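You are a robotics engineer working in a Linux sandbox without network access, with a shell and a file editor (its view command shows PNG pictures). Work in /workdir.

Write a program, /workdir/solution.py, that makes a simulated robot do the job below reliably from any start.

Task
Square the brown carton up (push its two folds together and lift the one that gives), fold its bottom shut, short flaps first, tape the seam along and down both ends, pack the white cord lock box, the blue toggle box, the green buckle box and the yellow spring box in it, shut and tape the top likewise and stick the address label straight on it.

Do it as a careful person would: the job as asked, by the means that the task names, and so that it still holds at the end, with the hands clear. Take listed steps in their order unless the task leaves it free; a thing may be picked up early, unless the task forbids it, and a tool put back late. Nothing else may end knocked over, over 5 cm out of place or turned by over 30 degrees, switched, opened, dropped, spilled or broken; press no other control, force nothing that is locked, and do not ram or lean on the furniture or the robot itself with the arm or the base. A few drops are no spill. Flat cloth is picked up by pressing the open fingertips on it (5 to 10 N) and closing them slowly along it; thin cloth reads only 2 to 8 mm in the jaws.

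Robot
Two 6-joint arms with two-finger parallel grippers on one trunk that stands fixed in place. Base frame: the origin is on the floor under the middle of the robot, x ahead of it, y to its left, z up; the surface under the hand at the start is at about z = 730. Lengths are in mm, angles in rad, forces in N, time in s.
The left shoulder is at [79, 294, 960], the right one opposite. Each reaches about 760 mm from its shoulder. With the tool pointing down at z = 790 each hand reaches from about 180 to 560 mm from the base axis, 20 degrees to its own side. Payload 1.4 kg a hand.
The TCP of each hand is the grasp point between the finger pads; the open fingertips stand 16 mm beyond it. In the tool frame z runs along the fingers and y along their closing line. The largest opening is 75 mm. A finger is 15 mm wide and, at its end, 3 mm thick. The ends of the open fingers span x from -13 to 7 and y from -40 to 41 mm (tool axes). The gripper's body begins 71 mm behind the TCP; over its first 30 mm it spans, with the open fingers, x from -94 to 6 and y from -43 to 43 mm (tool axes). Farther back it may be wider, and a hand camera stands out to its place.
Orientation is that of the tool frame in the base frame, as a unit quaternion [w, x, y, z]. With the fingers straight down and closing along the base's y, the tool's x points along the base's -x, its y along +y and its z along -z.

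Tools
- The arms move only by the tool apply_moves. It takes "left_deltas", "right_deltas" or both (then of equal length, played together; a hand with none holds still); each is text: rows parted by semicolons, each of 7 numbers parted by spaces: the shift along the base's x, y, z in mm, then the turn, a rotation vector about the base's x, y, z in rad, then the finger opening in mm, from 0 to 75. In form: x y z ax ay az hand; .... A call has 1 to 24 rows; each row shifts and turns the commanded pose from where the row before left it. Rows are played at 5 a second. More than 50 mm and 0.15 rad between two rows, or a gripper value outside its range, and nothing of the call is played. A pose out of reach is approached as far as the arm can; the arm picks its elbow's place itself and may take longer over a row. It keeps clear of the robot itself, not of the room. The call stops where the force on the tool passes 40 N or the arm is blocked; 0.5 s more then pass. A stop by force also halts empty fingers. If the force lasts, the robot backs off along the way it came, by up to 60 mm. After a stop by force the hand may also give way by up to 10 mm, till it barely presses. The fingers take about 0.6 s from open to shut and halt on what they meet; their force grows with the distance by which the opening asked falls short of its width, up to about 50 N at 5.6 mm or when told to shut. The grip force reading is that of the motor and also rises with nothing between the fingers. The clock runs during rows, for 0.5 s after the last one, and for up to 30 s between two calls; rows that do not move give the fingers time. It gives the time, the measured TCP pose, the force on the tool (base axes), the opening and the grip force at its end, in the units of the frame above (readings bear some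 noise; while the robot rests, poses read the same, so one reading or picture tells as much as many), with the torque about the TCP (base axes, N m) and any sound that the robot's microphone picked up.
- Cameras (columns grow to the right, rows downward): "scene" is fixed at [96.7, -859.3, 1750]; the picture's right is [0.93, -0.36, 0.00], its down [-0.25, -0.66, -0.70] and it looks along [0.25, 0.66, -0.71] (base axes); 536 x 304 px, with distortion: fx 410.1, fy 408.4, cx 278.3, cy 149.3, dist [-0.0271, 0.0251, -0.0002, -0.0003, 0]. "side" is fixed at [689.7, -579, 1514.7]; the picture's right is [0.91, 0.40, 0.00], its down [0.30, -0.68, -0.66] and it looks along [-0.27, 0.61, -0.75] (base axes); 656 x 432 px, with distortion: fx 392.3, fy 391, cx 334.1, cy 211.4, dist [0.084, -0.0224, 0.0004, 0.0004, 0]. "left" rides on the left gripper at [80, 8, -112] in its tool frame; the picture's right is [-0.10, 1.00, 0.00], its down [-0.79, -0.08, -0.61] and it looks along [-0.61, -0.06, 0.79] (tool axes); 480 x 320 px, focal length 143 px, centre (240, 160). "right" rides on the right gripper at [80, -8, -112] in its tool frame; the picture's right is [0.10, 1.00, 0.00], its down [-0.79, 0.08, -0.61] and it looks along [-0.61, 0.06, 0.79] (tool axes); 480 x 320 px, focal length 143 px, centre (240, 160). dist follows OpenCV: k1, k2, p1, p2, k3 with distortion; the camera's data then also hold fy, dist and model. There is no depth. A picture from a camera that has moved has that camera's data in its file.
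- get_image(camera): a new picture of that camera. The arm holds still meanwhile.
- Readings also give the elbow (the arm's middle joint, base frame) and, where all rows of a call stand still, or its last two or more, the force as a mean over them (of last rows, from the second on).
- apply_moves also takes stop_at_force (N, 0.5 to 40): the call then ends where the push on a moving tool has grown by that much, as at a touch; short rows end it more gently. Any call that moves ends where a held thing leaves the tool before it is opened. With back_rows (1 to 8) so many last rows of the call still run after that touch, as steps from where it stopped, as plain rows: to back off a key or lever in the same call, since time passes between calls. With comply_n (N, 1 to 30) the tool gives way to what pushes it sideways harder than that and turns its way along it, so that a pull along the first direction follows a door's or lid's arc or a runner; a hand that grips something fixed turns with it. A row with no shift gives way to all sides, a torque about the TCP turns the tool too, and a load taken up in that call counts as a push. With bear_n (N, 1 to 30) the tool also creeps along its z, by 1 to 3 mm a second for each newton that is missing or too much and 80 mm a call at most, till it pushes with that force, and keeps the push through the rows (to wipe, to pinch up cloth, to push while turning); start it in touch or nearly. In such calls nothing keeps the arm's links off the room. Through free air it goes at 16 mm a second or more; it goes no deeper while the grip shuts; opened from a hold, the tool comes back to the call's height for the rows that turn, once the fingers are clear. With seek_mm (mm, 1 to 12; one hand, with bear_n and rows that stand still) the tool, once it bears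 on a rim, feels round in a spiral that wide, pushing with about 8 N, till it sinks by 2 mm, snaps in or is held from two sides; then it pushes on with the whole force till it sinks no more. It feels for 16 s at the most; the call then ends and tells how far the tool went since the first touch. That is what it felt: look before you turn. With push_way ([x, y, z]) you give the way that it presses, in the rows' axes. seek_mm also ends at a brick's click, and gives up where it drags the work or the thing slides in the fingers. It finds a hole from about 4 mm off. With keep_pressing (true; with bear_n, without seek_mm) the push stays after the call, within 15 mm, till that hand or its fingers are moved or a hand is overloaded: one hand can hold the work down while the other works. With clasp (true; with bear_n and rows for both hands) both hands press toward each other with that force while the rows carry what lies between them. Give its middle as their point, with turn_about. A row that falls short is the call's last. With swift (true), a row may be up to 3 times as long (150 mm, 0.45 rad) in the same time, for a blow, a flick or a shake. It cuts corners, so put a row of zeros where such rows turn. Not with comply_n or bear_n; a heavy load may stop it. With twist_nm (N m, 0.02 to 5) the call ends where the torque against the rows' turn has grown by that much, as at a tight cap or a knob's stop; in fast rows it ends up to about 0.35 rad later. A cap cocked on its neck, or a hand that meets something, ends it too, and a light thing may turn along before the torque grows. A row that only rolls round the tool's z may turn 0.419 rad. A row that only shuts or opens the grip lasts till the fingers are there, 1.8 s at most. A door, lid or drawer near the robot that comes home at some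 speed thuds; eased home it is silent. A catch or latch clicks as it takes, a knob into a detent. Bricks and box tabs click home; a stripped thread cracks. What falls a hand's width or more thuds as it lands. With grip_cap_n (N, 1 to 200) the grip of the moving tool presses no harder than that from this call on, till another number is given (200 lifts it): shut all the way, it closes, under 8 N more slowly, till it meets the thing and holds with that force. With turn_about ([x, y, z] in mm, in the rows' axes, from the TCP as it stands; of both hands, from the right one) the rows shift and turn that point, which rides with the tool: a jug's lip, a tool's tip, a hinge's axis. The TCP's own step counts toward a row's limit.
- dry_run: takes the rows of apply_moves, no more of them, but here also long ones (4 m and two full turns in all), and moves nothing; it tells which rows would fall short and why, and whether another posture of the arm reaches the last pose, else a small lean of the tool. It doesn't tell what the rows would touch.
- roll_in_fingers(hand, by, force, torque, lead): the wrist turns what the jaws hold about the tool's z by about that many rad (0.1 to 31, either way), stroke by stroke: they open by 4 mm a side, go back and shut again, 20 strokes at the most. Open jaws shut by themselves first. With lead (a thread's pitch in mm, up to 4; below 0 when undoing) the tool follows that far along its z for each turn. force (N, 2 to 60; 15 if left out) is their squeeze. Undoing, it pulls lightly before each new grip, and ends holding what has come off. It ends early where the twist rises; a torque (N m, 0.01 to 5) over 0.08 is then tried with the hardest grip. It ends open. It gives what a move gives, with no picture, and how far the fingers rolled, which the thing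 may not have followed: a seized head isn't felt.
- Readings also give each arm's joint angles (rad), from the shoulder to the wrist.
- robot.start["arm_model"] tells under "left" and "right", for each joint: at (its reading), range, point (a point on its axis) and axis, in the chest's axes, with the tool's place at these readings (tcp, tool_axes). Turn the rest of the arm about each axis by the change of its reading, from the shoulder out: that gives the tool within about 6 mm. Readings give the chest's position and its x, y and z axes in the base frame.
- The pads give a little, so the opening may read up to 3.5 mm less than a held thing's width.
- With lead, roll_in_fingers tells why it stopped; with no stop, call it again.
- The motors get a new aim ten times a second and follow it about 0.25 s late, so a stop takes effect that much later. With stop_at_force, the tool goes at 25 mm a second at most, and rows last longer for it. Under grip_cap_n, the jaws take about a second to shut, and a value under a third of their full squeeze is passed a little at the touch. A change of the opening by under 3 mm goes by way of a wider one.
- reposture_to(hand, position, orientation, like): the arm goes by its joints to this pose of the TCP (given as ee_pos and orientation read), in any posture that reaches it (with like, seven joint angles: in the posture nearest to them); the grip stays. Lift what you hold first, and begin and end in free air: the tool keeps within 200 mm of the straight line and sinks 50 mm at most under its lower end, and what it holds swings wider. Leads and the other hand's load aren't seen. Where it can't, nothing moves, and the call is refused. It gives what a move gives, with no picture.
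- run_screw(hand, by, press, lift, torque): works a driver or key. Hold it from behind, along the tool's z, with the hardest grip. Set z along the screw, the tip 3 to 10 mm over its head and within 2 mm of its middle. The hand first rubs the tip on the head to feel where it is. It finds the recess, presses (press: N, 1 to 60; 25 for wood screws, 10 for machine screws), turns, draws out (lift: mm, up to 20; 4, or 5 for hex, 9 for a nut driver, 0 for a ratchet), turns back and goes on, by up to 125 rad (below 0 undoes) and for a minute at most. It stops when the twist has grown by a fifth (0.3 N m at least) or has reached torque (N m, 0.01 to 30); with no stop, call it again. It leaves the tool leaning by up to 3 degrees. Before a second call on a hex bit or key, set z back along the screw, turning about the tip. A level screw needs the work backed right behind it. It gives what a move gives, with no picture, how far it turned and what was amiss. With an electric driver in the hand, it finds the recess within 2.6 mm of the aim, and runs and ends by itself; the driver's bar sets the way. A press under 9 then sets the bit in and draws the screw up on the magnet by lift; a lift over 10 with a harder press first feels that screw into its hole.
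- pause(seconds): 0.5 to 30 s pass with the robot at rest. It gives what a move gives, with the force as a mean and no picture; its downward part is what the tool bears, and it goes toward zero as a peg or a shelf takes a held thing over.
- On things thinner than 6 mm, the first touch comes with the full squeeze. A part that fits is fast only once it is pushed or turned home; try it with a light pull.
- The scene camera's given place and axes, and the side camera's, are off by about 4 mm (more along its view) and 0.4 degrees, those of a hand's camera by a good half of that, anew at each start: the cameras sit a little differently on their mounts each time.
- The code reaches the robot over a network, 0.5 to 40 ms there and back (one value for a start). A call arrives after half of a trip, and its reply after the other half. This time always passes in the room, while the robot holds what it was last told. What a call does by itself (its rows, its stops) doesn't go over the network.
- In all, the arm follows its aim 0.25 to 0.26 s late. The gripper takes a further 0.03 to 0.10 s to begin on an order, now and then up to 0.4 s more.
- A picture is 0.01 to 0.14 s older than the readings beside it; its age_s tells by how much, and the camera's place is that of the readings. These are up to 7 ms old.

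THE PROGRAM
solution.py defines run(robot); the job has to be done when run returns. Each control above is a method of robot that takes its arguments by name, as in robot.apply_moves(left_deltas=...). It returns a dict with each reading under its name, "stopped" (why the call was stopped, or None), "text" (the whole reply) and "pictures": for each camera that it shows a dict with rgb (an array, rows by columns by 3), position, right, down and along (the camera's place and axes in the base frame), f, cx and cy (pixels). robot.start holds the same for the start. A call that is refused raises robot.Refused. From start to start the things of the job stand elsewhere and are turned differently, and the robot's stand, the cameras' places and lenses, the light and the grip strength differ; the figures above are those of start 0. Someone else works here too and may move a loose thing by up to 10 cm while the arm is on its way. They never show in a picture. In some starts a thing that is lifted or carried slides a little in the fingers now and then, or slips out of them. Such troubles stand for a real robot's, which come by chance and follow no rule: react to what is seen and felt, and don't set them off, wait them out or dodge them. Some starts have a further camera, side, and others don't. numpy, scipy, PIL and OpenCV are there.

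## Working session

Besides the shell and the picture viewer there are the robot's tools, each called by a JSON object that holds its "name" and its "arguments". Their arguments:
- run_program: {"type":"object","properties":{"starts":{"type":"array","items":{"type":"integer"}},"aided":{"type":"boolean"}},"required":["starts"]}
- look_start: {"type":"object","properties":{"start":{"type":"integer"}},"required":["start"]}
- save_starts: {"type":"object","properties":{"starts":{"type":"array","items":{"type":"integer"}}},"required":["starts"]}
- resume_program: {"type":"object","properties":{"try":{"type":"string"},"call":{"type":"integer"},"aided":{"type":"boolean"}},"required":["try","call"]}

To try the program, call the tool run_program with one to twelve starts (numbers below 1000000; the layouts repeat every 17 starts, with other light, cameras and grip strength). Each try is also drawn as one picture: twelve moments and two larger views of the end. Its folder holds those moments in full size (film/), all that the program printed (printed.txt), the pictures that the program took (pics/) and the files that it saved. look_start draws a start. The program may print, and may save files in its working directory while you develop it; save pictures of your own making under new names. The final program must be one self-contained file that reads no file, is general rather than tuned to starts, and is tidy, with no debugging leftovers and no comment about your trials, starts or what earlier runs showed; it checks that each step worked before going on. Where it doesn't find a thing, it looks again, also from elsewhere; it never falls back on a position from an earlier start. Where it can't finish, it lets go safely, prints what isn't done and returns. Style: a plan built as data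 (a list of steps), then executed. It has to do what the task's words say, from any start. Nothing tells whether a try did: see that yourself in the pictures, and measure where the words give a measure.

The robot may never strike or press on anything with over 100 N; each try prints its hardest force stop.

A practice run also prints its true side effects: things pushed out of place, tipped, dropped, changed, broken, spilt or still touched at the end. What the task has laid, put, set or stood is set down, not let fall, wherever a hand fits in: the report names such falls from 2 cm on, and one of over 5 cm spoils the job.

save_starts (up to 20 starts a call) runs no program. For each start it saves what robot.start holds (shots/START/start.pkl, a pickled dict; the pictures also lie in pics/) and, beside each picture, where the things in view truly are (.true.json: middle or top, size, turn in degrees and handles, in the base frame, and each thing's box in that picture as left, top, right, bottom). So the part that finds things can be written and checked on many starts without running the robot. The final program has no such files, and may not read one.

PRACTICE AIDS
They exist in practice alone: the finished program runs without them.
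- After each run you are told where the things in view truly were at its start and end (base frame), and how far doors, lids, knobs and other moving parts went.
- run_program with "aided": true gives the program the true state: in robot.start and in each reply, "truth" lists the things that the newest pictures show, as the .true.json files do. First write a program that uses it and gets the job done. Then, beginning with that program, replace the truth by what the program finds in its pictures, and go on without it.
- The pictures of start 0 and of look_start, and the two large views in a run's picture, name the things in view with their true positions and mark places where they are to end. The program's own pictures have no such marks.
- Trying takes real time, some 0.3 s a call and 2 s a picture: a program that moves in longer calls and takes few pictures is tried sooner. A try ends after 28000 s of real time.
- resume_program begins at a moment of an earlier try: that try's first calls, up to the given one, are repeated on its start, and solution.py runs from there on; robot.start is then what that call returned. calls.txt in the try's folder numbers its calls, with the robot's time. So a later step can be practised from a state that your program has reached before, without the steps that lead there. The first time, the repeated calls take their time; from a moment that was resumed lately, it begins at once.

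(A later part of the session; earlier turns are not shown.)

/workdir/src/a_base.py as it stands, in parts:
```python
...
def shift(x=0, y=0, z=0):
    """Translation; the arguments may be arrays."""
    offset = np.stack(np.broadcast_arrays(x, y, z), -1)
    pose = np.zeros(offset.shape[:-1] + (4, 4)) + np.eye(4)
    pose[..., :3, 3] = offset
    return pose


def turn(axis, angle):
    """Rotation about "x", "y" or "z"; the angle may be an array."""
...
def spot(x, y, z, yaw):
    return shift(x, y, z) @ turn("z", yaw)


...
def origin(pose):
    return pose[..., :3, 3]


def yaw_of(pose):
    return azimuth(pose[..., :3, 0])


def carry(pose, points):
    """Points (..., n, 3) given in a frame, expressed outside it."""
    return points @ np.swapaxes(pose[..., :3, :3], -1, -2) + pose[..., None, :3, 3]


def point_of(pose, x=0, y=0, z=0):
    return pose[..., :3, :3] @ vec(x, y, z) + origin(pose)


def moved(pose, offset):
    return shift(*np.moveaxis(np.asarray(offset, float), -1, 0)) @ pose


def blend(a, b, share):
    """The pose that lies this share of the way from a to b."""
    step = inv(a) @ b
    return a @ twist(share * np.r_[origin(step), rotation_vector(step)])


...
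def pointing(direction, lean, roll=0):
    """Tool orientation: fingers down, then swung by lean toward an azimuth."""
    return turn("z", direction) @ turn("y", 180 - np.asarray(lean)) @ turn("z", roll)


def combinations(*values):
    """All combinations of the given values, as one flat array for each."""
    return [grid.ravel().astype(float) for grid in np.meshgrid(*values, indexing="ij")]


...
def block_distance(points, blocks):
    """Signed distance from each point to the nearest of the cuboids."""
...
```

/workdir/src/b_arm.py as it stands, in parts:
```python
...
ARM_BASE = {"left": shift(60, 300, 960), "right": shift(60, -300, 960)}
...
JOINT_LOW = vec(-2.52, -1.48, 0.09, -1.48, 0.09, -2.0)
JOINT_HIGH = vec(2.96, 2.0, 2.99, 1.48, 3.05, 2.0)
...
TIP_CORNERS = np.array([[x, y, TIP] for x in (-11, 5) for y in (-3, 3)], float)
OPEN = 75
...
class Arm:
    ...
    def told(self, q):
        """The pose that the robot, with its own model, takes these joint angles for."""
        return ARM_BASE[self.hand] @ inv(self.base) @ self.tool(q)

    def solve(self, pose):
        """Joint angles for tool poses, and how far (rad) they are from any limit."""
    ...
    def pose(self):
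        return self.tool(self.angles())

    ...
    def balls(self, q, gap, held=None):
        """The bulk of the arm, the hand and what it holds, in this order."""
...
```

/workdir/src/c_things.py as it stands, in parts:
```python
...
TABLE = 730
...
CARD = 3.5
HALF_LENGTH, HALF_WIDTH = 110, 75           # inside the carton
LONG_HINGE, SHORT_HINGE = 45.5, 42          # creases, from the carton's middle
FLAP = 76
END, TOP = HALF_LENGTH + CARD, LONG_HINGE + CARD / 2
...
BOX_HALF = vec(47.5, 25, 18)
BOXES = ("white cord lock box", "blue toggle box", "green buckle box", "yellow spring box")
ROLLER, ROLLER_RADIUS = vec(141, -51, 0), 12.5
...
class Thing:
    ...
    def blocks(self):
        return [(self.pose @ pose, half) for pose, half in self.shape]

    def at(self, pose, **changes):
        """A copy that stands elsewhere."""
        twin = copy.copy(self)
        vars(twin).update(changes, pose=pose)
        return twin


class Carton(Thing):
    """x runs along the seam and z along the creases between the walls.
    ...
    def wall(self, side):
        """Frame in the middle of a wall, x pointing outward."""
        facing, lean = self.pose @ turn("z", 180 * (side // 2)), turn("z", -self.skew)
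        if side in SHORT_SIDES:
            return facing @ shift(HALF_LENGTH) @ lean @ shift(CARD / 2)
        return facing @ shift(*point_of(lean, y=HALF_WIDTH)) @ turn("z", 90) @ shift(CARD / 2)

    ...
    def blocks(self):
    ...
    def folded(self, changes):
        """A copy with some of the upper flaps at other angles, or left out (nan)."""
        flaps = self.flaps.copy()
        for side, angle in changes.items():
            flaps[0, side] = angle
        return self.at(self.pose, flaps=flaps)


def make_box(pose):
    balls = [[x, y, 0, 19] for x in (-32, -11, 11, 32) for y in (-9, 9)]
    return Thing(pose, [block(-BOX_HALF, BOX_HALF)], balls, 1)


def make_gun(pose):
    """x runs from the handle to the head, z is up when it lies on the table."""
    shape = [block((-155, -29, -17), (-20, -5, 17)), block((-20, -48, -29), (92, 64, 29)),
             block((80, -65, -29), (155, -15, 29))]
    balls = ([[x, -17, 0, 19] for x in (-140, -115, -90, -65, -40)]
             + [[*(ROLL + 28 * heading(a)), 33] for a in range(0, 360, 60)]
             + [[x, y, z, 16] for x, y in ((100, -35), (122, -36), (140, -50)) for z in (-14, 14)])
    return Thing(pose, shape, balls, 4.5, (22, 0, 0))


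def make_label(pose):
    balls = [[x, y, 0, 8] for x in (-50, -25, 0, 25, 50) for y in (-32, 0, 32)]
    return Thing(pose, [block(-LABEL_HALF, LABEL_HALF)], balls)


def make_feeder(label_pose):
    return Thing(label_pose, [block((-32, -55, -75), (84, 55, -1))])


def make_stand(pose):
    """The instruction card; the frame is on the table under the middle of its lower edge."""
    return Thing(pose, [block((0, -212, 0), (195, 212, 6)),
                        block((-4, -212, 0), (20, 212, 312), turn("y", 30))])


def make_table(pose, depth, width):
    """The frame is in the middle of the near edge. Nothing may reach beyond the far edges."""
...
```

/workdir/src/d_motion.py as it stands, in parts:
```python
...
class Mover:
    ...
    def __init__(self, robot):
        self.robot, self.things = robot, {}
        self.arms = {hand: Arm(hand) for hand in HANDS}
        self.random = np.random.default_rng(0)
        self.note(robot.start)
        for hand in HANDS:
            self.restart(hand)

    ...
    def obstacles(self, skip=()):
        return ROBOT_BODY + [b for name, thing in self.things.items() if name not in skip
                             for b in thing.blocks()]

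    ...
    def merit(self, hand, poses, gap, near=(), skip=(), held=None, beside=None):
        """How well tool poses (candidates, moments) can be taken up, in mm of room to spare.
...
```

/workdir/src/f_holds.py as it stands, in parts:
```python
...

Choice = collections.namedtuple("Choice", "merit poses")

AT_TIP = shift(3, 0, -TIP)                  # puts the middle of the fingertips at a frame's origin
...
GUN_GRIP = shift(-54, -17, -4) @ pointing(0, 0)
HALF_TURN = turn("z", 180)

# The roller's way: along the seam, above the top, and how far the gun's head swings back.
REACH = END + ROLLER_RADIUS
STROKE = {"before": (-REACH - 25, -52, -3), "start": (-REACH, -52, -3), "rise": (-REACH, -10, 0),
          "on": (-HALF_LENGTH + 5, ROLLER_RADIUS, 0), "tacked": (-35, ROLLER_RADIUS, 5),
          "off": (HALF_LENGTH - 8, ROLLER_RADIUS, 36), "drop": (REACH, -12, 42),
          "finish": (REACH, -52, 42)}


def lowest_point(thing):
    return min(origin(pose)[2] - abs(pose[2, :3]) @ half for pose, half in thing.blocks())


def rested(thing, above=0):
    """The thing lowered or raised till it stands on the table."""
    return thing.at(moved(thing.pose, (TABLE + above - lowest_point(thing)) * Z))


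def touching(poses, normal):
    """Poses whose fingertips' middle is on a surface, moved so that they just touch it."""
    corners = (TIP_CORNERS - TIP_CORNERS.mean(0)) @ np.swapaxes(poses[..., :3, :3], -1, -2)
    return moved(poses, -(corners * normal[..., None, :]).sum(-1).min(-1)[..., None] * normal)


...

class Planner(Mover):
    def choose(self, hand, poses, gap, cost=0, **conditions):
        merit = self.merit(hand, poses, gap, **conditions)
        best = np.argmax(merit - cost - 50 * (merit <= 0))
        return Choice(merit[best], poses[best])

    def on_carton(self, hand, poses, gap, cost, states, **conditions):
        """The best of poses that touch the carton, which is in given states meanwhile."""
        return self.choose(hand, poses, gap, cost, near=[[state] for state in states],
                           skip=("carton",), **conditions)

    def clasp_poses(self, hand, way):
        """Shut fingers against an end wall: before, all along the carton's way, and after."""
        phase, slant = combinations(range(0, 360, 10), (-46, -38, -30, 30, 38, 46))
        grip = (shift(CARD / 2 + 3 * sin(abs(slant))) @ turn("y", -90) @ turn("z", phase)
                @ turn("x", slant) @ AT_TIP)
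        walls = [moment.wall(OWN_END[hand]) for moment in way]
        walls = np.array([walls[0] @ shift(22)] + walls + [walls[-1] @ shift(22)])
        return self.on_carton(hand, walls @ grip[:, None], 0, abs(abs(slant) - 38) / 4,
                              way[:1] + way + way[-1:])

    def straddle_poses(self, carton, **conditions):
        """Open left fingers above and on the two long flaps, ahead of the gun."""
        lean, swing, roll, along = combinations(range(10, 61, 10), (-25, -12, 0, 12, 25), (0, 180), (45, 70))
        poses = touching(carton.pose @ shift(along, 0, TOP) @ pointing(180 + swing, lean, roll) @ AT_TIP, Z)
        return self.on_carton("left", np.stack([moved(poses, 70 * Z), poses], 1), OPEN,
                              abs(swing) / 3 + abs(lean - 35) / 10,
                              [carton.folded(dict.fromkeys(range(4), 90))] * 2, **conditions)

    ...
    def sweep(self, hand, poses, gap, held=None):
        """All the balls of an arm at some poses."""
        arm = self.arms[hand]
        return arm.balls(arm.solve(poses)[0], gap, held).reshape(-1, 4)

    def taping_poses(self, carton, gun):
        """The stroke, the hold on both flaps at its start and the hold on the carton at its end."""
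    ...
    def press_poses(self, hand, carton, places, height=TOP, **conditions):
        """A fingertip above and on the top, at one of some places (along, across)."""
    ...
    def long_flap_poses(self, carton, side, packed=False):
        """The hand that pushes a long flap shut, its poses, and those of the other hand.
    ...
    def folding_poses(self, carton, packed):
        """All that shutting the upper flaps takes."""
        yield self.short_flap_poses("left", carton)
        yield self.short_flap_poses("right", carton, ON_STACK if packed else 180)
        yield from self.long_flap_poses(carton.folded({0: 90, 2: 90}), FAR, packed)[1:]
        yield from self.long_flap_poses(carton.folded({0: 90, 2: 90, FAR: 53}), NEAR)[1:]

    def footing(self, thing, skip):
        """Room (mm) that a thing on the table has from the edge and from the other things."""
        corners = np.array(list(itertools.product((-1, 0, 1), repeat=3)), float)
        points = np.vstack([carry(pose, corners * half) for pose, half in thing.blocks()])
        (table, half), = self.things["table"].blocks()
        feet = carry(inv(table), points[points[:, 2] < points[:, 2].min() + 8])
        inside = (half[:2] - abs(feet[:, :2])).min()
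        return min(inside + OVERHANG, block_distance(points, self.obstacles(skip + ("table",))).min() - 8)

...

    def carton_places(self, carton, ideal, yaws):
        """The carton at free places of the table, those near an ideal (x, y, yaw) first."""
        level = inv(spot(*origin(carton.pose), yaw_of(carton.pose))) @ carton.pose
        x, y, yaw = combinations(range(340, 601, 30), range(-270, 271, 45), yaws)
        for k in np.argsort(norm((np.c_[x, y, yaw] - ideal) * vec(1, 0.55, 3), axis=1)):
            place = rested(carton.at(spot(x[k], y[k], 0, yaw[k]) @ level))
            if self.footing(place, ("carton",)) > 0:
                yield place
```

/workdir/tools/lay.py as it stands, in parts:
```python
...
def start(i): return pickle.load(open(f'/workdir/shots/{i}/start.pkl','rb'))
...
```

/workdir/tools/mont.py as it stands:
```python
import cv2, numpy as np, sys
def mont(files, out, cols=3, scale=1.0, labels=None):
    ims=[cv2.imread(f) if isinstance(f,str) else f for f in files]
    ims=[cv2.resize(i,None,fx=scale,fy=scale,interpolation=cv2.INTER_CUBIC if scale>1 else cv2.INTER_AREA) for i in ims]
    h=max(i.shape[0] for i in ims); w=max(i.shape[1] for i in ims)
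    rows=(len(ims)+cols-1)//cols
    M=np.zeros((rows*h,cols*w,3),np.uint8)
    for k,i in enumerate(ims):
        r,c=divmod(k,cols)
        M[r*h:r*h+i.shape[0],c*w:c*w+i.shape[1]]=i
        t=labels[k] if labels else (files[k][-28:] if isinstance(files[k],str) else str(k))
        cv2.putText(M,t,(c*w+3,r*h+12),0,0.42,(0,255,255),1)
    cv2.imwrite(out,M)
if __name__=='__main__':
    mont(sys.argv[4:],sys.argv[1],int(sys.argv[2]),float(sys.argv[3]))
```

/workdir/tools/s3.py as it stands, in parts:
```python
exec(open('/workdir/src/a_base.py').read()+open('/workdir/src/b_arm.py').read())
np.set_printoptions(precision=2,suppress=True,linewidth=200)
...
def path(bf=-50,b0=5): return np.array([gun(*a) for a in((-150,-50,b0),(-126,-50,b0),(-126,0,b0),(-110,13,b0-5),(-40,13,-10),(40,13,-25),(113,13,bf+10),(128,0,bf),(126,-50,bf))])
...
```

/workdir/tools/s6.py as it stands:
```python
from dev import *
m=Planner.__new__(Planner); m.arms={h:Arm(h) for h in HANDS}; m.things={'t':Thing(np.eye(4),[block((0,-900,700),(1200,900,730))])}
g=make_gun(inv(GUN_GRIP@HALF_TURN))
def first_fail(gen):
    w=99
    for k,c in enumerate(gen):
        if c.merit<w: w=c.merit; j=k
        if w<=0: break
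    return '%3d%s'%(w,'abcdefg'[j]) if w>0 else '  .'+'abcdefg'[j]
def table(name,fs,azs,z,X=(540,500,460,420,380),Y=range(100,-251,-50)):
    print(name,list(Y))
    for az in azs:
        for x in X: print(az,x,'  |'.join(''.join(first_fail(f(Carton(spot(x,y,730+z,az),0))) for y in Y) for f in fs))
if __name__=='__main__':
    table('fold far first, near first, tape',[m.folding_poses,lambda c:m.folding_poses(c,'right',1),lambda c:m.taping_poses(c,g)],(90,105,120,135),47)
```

```bash
cd /workdir && cat tools/s7.py
```

```text
from s6 import *
hs=lambda c:c.folded({0:88,2:88,3:53})
table('bridgeR pinchL short push+back',[lambda c:[m.bridge_poses('right',c,3)],lambda c:[m.pinch_poses('left',c,3)],lambda c:[m.short_flap_poses(h,c) for h in HANDS],lambda c:[m.push_poses('right',hs(c),1),m.backing_poses('left',hs(c),3)]],(60,75,90,105,120),47,(500,460,420,380),range(150,-201,-70))
```

```bash
cd /workdir && python - <<'E'
p='src/c_things.py'; s=open(p).read()
s=s.replace('''        return self.at(self.pose, flaps=flaps)

''','''        return self.at(self.pose, flaps=flaps)

    def shut(self):
        return self.folded(dict.fromkeys(range(4), 90))

    def opened(self, angle):
        """A copy, lying on wall 3 as this one does, with the short walls raised to an angle."""
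        twin = self.at(self.pose, skew=angle - 90)
        return twin.at(self.wall(3) @ inv(twin.wall(3)) @ twin.pose)

    def upright(self):
        """The same carton, described so that z does not point down."""
        if self.pose[2, 2] > -0.5:
            return self
        return self.at(self.pose @ turn("x", 180), skew=-self.skew, flaps=self.flaps[::-1, [0, 3, 2, 1]])

''',1)
open(p,'w').write(s)
p='src/f_holds.py'; s=open(p).read()
s=s.replace('''"off": (HALF_LENGTH - 8, ROLLER_RADIUS, 36), "drop": (REACH, -12, 42),
          "finish": (REACH, -52, 42)}''','''"off": (HALF_LENGTH - 8, ROLLER_RADIUS, 36), "drop": (REACH, -10, 46),
          "finish": (REACH, -50, 48)}''').replace("carton.folded(dict.fromkeys(range(4), 90))","carton.shut()")
open(p,'w').write(s)
E
cat > tools/s8.py <<'E'
import sys; sys.path[:0]=['/workdir','/workdir/tools']
from dev import *
from lay import start
class R: start=start(4); Refused=Exception
m=Job(R); m.things['table'],m.things['room']=make_table(spot(255,-58,730,0),710,1056); m.things['stand']=make_stand(spot(730,55,730,0))
def cart(x,y,yaw,top):
    c=Carton(spot(x,y,0,yaw),0); c.flaps[1]=90*top; return rested(c)
def table(name,f,yaws,top,xs,ys):
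    print(name,'top' if top else 'bottom','y=',list(ys))
    for x in xs: print(x,' | '.join(' '.join('/'.join('%d'%ch.merit if ch.merit>-30 else '.' for ch in f(cart(x,y,a,top))).rjust(8) for y in ys) for a in yaws))
if __name__=='__main__':
    g=make_gun(inv(GUN_GRIP@HALF_TURN))
    def f(c):
        it=m.taping_poses(c,g); a=next(it); return [a]+(list(it) if a.merit>-10 else [])
    for top in (0,1):
        for a in (105,120,135,150): table('tape %d'%a,f,(a,),top,(600,550,500,450,400),range(200,-251,-75))
E
python tools/s8.py
```

```text
tape 105 bottom y= [200, 125, 50, -25, -100, -175, -250]
600        .        .        .        .  30/30/.  30/13/.   30/./.
550        .        .        .  11/30/.  30/30/.  30/28/.   30/8/.
500        .        .        .  23/30/.  30/30/.  30/30/.  30/24/.
450        .        .        .  30/30/. 30/30/-26  30/30/.  30/30/.
400        .        .        . 30/30/-28 30/30/-21  30/30/.  30/29/.
tape 120 bottom y= [200, 125, 50, -25, -100, -175, -250]
600        .        .   6/30/.  30/30/.  30/30/.  30/19/.   25/./.
550        .        .  19/30/.  30/30/.  30/30/.  30/30/.   30/9/.
500        .        . 29/30/-24 30/30/-12  30/30/.  30/30/.  30/29/.
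450        .        . 30/30/-13 30/30/-9 30/30/-16 30/30/-29  24/30/.
400        .        . 30/30/-14 30/30/-1  30/30/2  30/30/3 16/30/-18
tape 135 bottom y= [200, 125, 50, -25, -100, -175, -250]
600        .        .   4/30/.   9/30/.   7/30/.   0/22/.        .
550        . 22/30/-21 30/30/-25 30/30/-18 30/30/-22  28/30/.  15/13/.
500        . 30/30/-6 30/30/-14  30/30/7  30/30/4 27/30/-18   2/30/.
450        . 30/30/-11  30/30/2 30/30/17 30/30/15  17/30/9        .
400   1/30/. 28/30/-23  28/30/1 28/30/23 28/30/19 12/30/13        .
tape 150 bottom y= [200, 125, 50, -25, -100, -175, -250]
600        .        .        .        .        .        .        .
550        .        .        .        .        .        .        .
500        . 11/30/11 22/30/28 28/30/19 21/30/13        .        .
450 20/30/-19 30/30/10 30/30/28 30/30/30 12/30/22        .        .
400  27/30/. 27/30/-10 27/30/28 27/30/29  8/30/30        .        .
tape 105 top y= [200, 125, 50, -25, -100, -175, -250]
600        .        .        .   2/30/.  23/30/.  23/26/.   23/0/.
550        .        .        .  17/30/.  23/30/.  23/30/.  22/21/.
500        .        .        . 23/30/-26 23/30/-29  23/30/.  12/29/.
450        .        .        . 23/30/-12 23/30/-20  23/30/.   4/30/.
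400        .        . 3/30/-18 19/30/-11 15/30/-6 18/30/-17        .
tape 120 top y= [200, 125, 50, -25, -100, -175, -250]
600        .        .  13/30/.  23/30/.  23/30/.  23/26/.    8/5/.
550        .        . 23/30/-21 23/30/-27  23/30/.  14/30/.        .
500        .        . 23/30/-3 23/30/-10 23/30/-17 6/30/-18        .
450        .        .  22/30/0  22/30/9  21/30/4 0/30/-11        .
400        .  -2/30/.  -2/30/0 -2/30/10 -2/30/13        .        .
tape 135 top y= [200, 125, 50, -25, -100, -175, -250]
600        .      -10      -10 3/30/-21  15/30/.   0/30/.        .
550        . 23/30/-4 23/30/-3  23/30/6 8/30/-11        .        .
500        . 22/30/13 22/30/14 21/30/13  1/30/13        .        .
450   4/30/.   9/30/7  9/30/20  9/30/28        .        .        .
400      -21      -21      -21      -21        .        .        .
tape 150 top y= [200, 125, 50, -25, -100, -175, -250]
600        .        .        .        .        .        .        .
550        .        .  0/30/22  0/30/13        .        .        .
500  2/30/10 19/30/24 18/30/27        .        .        .        .
450   0/30/3   0/30/9  0/30/30        .        .        .        .
400      -26      -26      -26        .        .        .        .
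```

```bash
cd /workdir && python - <<'E'
p='src/c_things.py'; s=open(p).read()
s=s.replace('''    def at(self, pose, **changes):
''','''    def points(self, spacing=30):
        """Points spread through the thing."""
        grids = [combinations(*(np.linspace(-h, h, int(2 * h / spacing) + 2) for h in half))
                 for _, half in self.blocks()]
        return np.vstack([carry(pose, np.transpose(grid)) for (pose, _), grid in zip(self.blocks(), grids)])

    def at(self, pose, **changes):
''',1)
open(p,'w').write(s)

p='src/d_motion.py'; s=open(p).read()
s=s.replace('''        self.random = np.random.default_rng(0)
''','''        self.ignored = ()                   # things that planning takes as cleared away
        self.random = np.random.default_rng(0)
''')
s=s.replace('''if name not in skip
                             for b''','''
                             if name not in skip + self.ignored for b''')
s=s.replace("self.things.items() \n","self.things.items()\n")
open(p,'w').write(s)
p='src/b_arm.py'; s=open(p).read()
s=s.replace('''        return ARM_BASE[self.hand] @ inv(self.base) @ self.tool(q)''','''        q = np.clip(q, JOINT_LOW + 0.005, JOINT_HIGH - 0.005)
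        return ARM_BASE[self.hand] @ inv(self.base) @ self.tool(q)''')
open(p,'w').write(s)

p='src/f_holds.py'; s=open(p).read()
s=s.replace('''"Choice", "merit poses")''','''"Choice", "merit poses hand gap")''')
s=s.replace("return Choice(merit[best], poses[best])","return Choice(merit[best], poses[best], hand, gap)")
s=s.replace('''HALF_TURN = turn("z", 180)
''','''HALF_TURN = turn("z", 180)
TAPING_GRIP = GUN_GRIP @ HALF_TURN
HOVER = shift(z=-60)                        # from a grip back to where the hand waits
BOX_GAP, GUN_GAP, LABEL_GAP = 60, 60, 40    # openings beside these things

# Angle of the short walls and push between the folds, as the flat carton opens.
OPENING = ((0, 8), (9, 10), (9, 17), (10, 24), (20, 17), (30, 11), (45, 7), (60, 5), (74, 4))
OVERBEND = (100, 115, 128, 140)

# Along the seam and layer of each box. They are stacked under the right short flap, which
# can then be held down on them, and leave the left one room to be creased right in.
SLOTS = ((-50, 0), (15, 0), (-58, 1), (2, 1))
LABEL_ASIDE = 32                            # from the seam to the label's middle
LABEL_THIRD = 38
''')
s=s.replace('''class Planner(Mover):
''','''def sliding_way(thing, goal):
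    return [thing.at(blend(thing.pose, goal.pose, share)) for share in np.linspace(0, 1, 4)]


def bed_of(carton):
    """Frame on the table under the left fold of the lying carton, x along it."""
    return spot(*point_of(carton.wall(3), y=HALF_LENGTH)[:2], TABLE, yaw_of(carton.pose))


def right_fold(angle):
    """The fold that gives, in the frame of bed_of."""
    radius = 2 * HALF_WIDTH + 5 * sin(angle)
    return shift(-2 * HALF_LENGTH - CARD * sin(angle) - radius * cos(angle), 0, radius * sin(angle) + CARD)


def box_grips(offsets, leans, tilts):
    """Tool poses in a box's frame, across its width, and how awkward each is."""
    end, offset, lean, tilt = combinations((0, 180), offsets, leans, tilts)
    grips = (turn("z", end) @ shift(offset, 0, 3) @ turn("x", tilt) @ pointing(180, lean)
             @ shift(z=abs(lean) / 5) @ AT_TIP)
    return grips, abs(lean) / 6 + abs(tilt)


class Planner(Mover):
''')
s=s.replace('''    def clasp_poses(''','''    def pick_poses(self, hand, name, grips, gap, cost=0, places=None):
        """A hand over and at a thing, with the same grip at each of some places."""
        places = places or [self.things[name]]
        poses = [place.pose @ grips @ back for place in places for back in (HOVER, np.eye(4))]
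        return self.choose(hand, np.stack(poses, 1), gap, cost, skip=(name, "table"),
                           near=[[place, self.things["table"]] for place in places for _ in range(2)])

    def drag_poses(self, hand, name, way, along, height):
        """A fingertip that bears on a thing all along its way over the table."""
        direction, lean = combinations(range(-90, 91, 15), (10, 25, 40, 50))
        tips = np.array([[*point_of(moment.pose, along)[:2], TABLE + height] for moment in way])
        tips = np.vstack([tips[0] + 40 * Z, tips, tips[-1] + 40 * Z])
        poses = touching(shift(*tips.T) @ pointing(direction, lean)[:, None] @ AT_TIP, Z)
        return self.choose(hand, poses, 0, lean / 5, skip=(name, "table"),
                           near=[[moment, self.things["table"]] for moment in way[:1] + way])

    def at_folds(self, hand, carton, angles, tools, gap):
        """The best forward lean for tool poses given in the frame of bed_of."""
        forward = np.arange(0, 31, 10.0)
        poses = np.stack([bed_of(carton) @ shift(*origin(place)) @ turn("x", -forward) @ tool
                          for place, tool in tools], 1)
        lowest = carry(poses, TIP_CORNERS)[..., 2].min(-1)
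        poses = moved(poses, np.maximum(TABLE - lowest, 0)[..., None] * Z)
        return self.choose(hand, poses, gap, forward / 1.5, skip=("carton", "table"),
                           near=[[carton.opened(max(angle, 2)), self.things["table"]] for angle in angles])

    def stop_poses(self, carton, angles):
        """The left fingers over, before and against the left fold, as the walls rise."""
        stations = [(18, 45, angles[0]), (18, 0, angles[0])] + [(2, 0, angle) for angle in angles]
        tools = [(shift(x, 0, z), pointing(0, -max(20, angle - 52), 90) @ AT_TIP) for x, z, angle in stations]
        return self.at_folds("left", carton, [angle for *_, angle in stations], tools, 0)

    def lift_poses(self, carton):
        """The shut right fingers over, before and against the right fold, as it rises."""
        angles = [angle for angle, _ in OPENING]
        tools = [(right_fold(angle), pointing(0, -2 - angle / 6, 90)
                  @ shift(0, -3, np.interp(angle, (10, 60), (8, 20))) @ AT_TIP) for angle in angles]
        before = [(moved(tools[0][0], (-16, 0, z)), tools[0][1]) for z in (45, 0)]
        return self.at_folds("right", carton, [0, 0] + angles, before + tools, 0)

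    def hook_poses(self, carton, angles):
        """The open right fingers over, before and astride the right fold."""
        def hook(depth):
            return pointing(0, 22, 90) @ shift(0, OPEN / 2, depth) @ AT_TIP

        tools = ([(moved(right_fold(angles[0]), (-25, 0, z)), hook(20)) for z in (45, 0)]
                 + [(right_fold(angle), hook(22)) for angle in angles]
                 + [(right_fold(angle), hook(28)) for angle in OVERBEND])
        return self.at_folds("right", carton, [angles[0]] * 2 + [*angles, *OVERBEND], tools, OPEN)

    def squaring_poses(self, carton):
        yield self.lift_poses(carton)
        yield self.stop_poses(carton, (0, OVERBEND[0]))
        yield self.hook_poses(carton, (22, 60))

    def packing_poses(self, carton, number, box=None):
        """The left hand over and at a box, if one is given, and on its way down into the carton."""
        along, layer = SLOTS[number]
        grips, cost = box_grips((14, 26), (0, 8, 16), (0,))
        k, tilt, pitch, across = combinations(range(len(grips)), (0, 6, 12), (10, 25), (0, 10))
        grips, cost = grips[k.astype(int)], cost[k.astype(int)] + tilt / 4 + across / 10
        height = -SHORT_HINGE + CARD / 2 + (2 * layer + 1) * BOX_HALF[2]
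        drop = np.maximum(4 + BOX_HALF[1] * sin(tilt), 0 if layer else 11)
        slot = carton.pose @ shift(along, across, height + drop) @ turn("z", 90)
        rise = LONG_HINGE + FLAP + 45 - height
        poses = [moved(slot, share * rise * Z) @ turn("x", tilt) @ turn("y", share ** 2 * pitch) @ grips
                 for share in (1, 0.7, 0.35, 0)]
        poses = [pose @ inv(grips) @ turn("z", 180 * (grips[:, 0, 0] < 0)) @ grips for pose in poses]
        near = [[carton]] * len(poses)
        if box:
            poses = [box.pose @ grips @ HOVER, box.pose @ grips] + poses
            near = [[box, self.things["table"]]] * 2 + near
        return self.choose("left", np.stack(poses, 1), BOX_GAP + 4, cost, near=near,
                           skip=("carton", "table", *BOXES[:number + 1]))

    def label_poses(self, carton):
        """One hand at the feeder and on the carton with the label; the other pressing it on."""
        label, options = self.things["label"], []
        veer, lean, roll, facing, side = combinations((-30, -15, 0, 15, 30), (62, 68), (90, -90),
                                                      (0, 180), (1, -1))
        grips = shift(-LABEL_THIRD - 1) @ pointing(veer, lean, roll) @ AT_TIP
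        goals = carton.pose @ shift(0, side * LABEL_ASIDE, TOP + 3) @ turn("z", facing)
        poses = [label.pose @ shift(x, 0, z) @ grips for x, z in ((-50, 10), (0, 0), (-25, 55))] \\
            + [goals @ shift(x, 0, z) @ grips for x, z in ((15, 75), (0, 0), (-55, 12))]
        for hand in HANDS:
            hold = self.choose(hand, np.stack(poses, 1), 12, abs(veer) / 2 + (68 - lean) / 2 - side - roll / 90,
                               near=[[self.things["feeder"]]] * 3 + [[carton]] * 3,
                               skip=("carton", "label", "feeder"))
            goal = inv(carton.pose) @ hold.poses[4] @ inv(hold.poses[1]) @ label.pose
            options.append((hold, self.press_poses(OTHER[hand], carton, [point_of(goal, 5)[:2]],
                                                   beside=self.sweep(hand, hold.poses[4], 12))))
        return max(options, key=lambda option: min(choice.merit for choice in option))

    def clasp_poses(''')
s=s.replace('''        corners = np.array(list(itertools.product((-1, 0, 1), repeat=3)), float)
        points = np.vstack([carry(pose, corners * half) for pose, half in thing.blocks()])
''','''        points = thing.points()
''')
a=s.index('    def carton_places(')
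s=s[:a]+'''    def free_places(self, name, thing, ideal, yaws, spread=(180, 270), room=0):
        """A thing at free places of the table, those near an ideal (x, y, yaw) first."""
        level = inv(spot(*origin(thing.pose)[:2], 0, yaw_of(thing.pose))) @ rested(thing).pose
        x, y, yaw = combinations(range(-spread[0], spread[0] + 1, 30), range(-spread[1], spread[1] + 1, 45), yaws)
        for k in np.argsort(norm(np.c_[x, 0.6 * y, 3 * (yaw - ideal[2])], axis=1)):
            place = thing.at(spot(ideal[0] + x[k], ideal[1] + y[k], 0, yaw[k]) @ level)
            if self.footing(place, (name,)) > room:
                yield place
'''
open(p,'w').write(s)
E
cat > tools/s9.py <<'E'
from s8 import *
import s8
L=spot(643,-357,805,0); m.things['label']=make_label(L); m.things['feeder']=make_feeder(L)
ys=range(200,-251,-75)
t=time.time()
for a in (60,75,90,105): table('pack %d'%a,lambda c:[m.packing_poses(c,k) for k in (0,1,2)],(a,),1,(500,450,400,350),ys[:5])
print(time.time()-t)
for a in (75,90,105,120,135): table('fold %d'%a,lambda c:[min(m.folding_poses(c,True),key=lambda c:c.merit)],(a,),1,(500,450,400,350),ys[:6])
print(time.time()-t)
for a in (70,90,110): table('label %d'%a,lambda c:m.label_poses(c.shut()),(a,),1,(500,450,400),ys)
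print(time.time()-t)
s8.cart=lambda x,y,a,top: rested(Carton(spot(x,y,0,a)@turn('x',90),-88))
for a in (60,90,120): table('square %d'%a,m.squaring_poses,(a,),1,(500,450,400,350),ys)
E
python tools/s9.py
```

```text
pack 60 top y= [200, 125, 50, -25, -100]
500 16/22/21 16/15/20   4/3/20   0/0/13    ././.
450 16/22/21 16/22/21 16/22/21   0/6/20   0/0/10
400 16/22/21 16/22/21 16/22/21 14/19/21   0/2/17
350 16/22/21 16/22/21 16/22/21 16/22/21  7/14/20
pack 75 top y= [200, 125, 50, -25, -100]
500 16/22/21 14/17/20   0/7/20    0/0/9    ./0/.
450 16/22/21 16/22/21 16/22/21  0/11/17    0/0/4
400 16/22/21 16/22/21 16/22/21 12/22/20   0/8/16
350 16/22/21 16/22/21 16/22/21 16/22/21  7/19/17
pack 90 top y= [200, 125, 50, -25, -100]
500 16/22/21 12/19/20  0/12/17    0/0/7    ./0/.
450 16/22/21 16/22/21 14/22/21  0/12/17    ./0/.
400 16/22/21 16/22/21 16/22/21 12/22/20  0/12/10
350 16/22/21 16/22/21 16/22/21 16/22/21  7/19/12
pack 105 top y= [200, 125, 50, -25, -100]
500 16/22/21 12/21/20  1/14/17    0/6/.    ./0/.
450 16/22/21 16/22/21 13/22/21  0/16/15    ./3/.
400 16/22/21 16/22/21 16/22/21 12/22/20   ./12/.
350 16/22/21 16/22/21 16/22/21 16/22/21   0/16/3
2.6717703342437744
fold 75 top y= [200, 125, 50, -25, -100, -175]
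500      -17        2       -5       -5        .        .
450        2        2        1       -5       -5        .
400        2        1        1        1        0      -12
350        2        1        1        1        1        0
fold 90 top y= [200, 125, 50, -25, -100, -175]
500        .        1       -6       -6      -18        .
450        2        1        1        1       -1        .
400        2        1        1        1        1       -8
350        2        1        1        1        1        1
fold 105 top y= [200, 125, 50, -25, -100, -175]
500        .        .        1        1       -2        .
450        .        1        1        1        1      -18
400        2        1        1        1        1        1
350       -1       -2       -2       -2       -2        0
fold 120 top y= [200, 125, 50, -25, -100, -175]
500        .        .        .        .        .        .
450        .        .        0        1        1        .
400        .        1        1        1        1        1
350       -4       -5       -5        1        1        1
fold 135 top y= [200, 125, 50, -25, -100, -175]
500        .        .        .        .        .        .
450        .        .        .        .        .        .
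400        .        .        .        .        .        .
350        .       -5        1        1        1        1
18.550491333007812
label 70 top y= [200, 125, 50, -25, -100, -175, -250]
500    10/30    10/30    10/28    10/30    10/30    10/30     10/0
450    10/30    10/30    10/30    10/29    10/30    10/30    10/18
400    10/30    10/30    10/30    10/30    10/30    10/30     10/4
label 90 top y= [200, 125, 50, -25, -100, -175, -250]
500    10/30    10/30    10/29    10/30    10/30    10/30     10/.
450    10/30    10/30    10/30    10/29    10/30    10/30    10/13
400    10/30    10/30    10/30    10/30    10/30    10/30    10/27
label 110 top y= [200, 125, 50, -25, -100, -175, -250]
500    10/30    10/29    10/30     9/30    10/30    10/27     10/.
450    10/30    10/30     3/30    10/28    10/30    10/30     10/.
400    10/30    10/30    10/30    10/30    10/30    10/30     10/.
19.886139392852783
square 60 top y= [200, 125, 50, -25, -100, -175, -250]
500    ././.    ././.    ././.  17/./-8  24/./-3  28/./-1  28/./-1
450    ././.    ././.    1/./.  23/./-3  28/./-1  22/./-1  29/./-1
400    ././.    ././. -3/13/-22 12/22/-1 15/25/-1 15/20/-1  15/7/-1
350    ././.   ./17/.  ./28/-7  ./30/-7  ./30/-7  ./29/-7  ./28/-7
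square 90 top y= [200, 125, 50, -25, -100, -175, -250]
500    ././.  ./-18/.  10/30/. 15/30/-5 24/30/-3 24/24/-1 24/23/-3
450    ././.  ./-18/. 11/30/-8 19/30/-3 28/30/-1 28/28/-1 30/27/-1
400    ././. 13/-20/. 24/30/-3 28/30/-1 30/30/-1 30/30/-1 30/30/-1
350    ././. 13/-23/-8 27/30/-1 26/30/-1 30/30/-1 30/30/-1 30/30/-1
square 120 top y= [200, 125, 50, -25, -100, -175, -250]
500    ././.   ./26/. 13/30/-8 17/30/-8 -2/30/-8 -19/30/. -19/30/.
450    ././.   5/7/-8 17/20/-5 24/20/-5 18/20/-5 -8/20/-5  9/20/-8
400    ././. 17/-29/-8 24/-29/-3 28/-29/-3 24/-29/-3 23/-29/-3 24/-29/-3
350    3/./.  17/./-5  28/./-1  30/./-1  30/./-1  30/./-1  30/./-1
```

```bash
cd /workdir && cat > tools/t1.py <<'E'
from s8 import *
def show(ch,states):
    a=m.arms[ch.hand]; B=a.balls(a.solve(ch.poses)[0],ch.gap)[:,:BODY_BALLS]
    for P,b,st in zip(ch.poses,B,states):
        d=np.array([block_distance(b[:,:3],[k])-b[:,3] for k in st.blocks()+m.things['table'].blocks()]); i,j=np.unravel_index(d.argmin(),d.shape)
        print('  gap %.1f block %d ball'%(d.min(),i),carry(inv(P),b[j:j+1,:3])[0].round(),'z',(P[:3,2]*57).round(),'x',(P[:3,0]*57).round())
c=cart(400,50,90,1)
print([round(ch.merit) for ch in m.folding_poses(c,True)],[round(ch.merit) for ch in m.folding_poses(cart(400,-50,90,0),False)])
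h,push,hold=m.long_flap_poses(c.folded({0:90,2:90}),FAR,True); show(hold,[c.folded({0:90,2:95,3:70})]*2)
show(push,[c.folded({0:90,2:90,3:max(a,0)}) for a in LONG_FOLD])
c=rested(Carton(spot(420,-80,0,90)@turn('x',90),-88))
show(m.hook_poses(c,(22,60)),[c.opened(a) for a in (22,22,22,60,*OVERBEND)])
E
python tools/t1.py
```

```text
[1, 30, 20, 23, 30, 26] [1, 1, 17, 30, 30, 18]
  gap 12.7 block 4 ball [ -7. -17. -62.] z [ 18.  32. -44.] x [-49.  29.  -0.]
  gap 4.4 block 10 ball [-52.   9. -40.] z [ 18.  32. -44.] x [-49.  29.  -0.]
  gap 7.2 block 10 ball [ -0.  -5. -20.] z [  4. -24. -52.] x [ 20.  49. -21.]
  gap 3.5 block 10 ball [ -0.  -5. -20.] z [  4. -24. -52.] x [ 20.  49. -21.]
  gap 8.8 block 10 ball [  0.  -5. -20.] z [  4. -24. -52.] x [ 20.  49. -21.]
  gap 17.5 block 10 ball [ -0.  -5. -20.] z [  4. -24. -52.] x [ 20.  49. -21.]
  gap 25.0 block 10 ball [  0.  -5. -20.] z [  4. -24. -52.] x [ 20.  49. -21.]
  gap 58.4 block 3 ball [-30. -43. -20.] z [  0.  21. -53.] x [-57.   0.  -0.]
  gap 31.0 block 3 ball [-30. -42. -20.] z [  0.  21. -53.] x [-57.   0.  -0.]
  gap 6.4 block 3 ball [-30. -42. -20.] z [  0.  21. -53.] x [-57.   0.  -0.]
  gap 9.9 block 3 ball [-30. -43. -20.] z [  0.  21. -53.] x [-57.   0.  -0.]
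  gap 2.9 block 6 ball [-30. -43. -20.] z [  0.  21. -53.] x [-57.   0.  -0.]
  gap 1.0 block 6 ball [-30. -42. -20.] z [  0.  21. -53.] x [-57.   0.  -0.]
  gap -0.7 block 6 ball [-30. -43. -20.] z [  0.  21. -53.] x [-57.   0.  -0.]
  gap -1.9 block 6 ball [-30. -43. -20.] z [  0.  21. -53.] x [-57.   0.  -0.]
```

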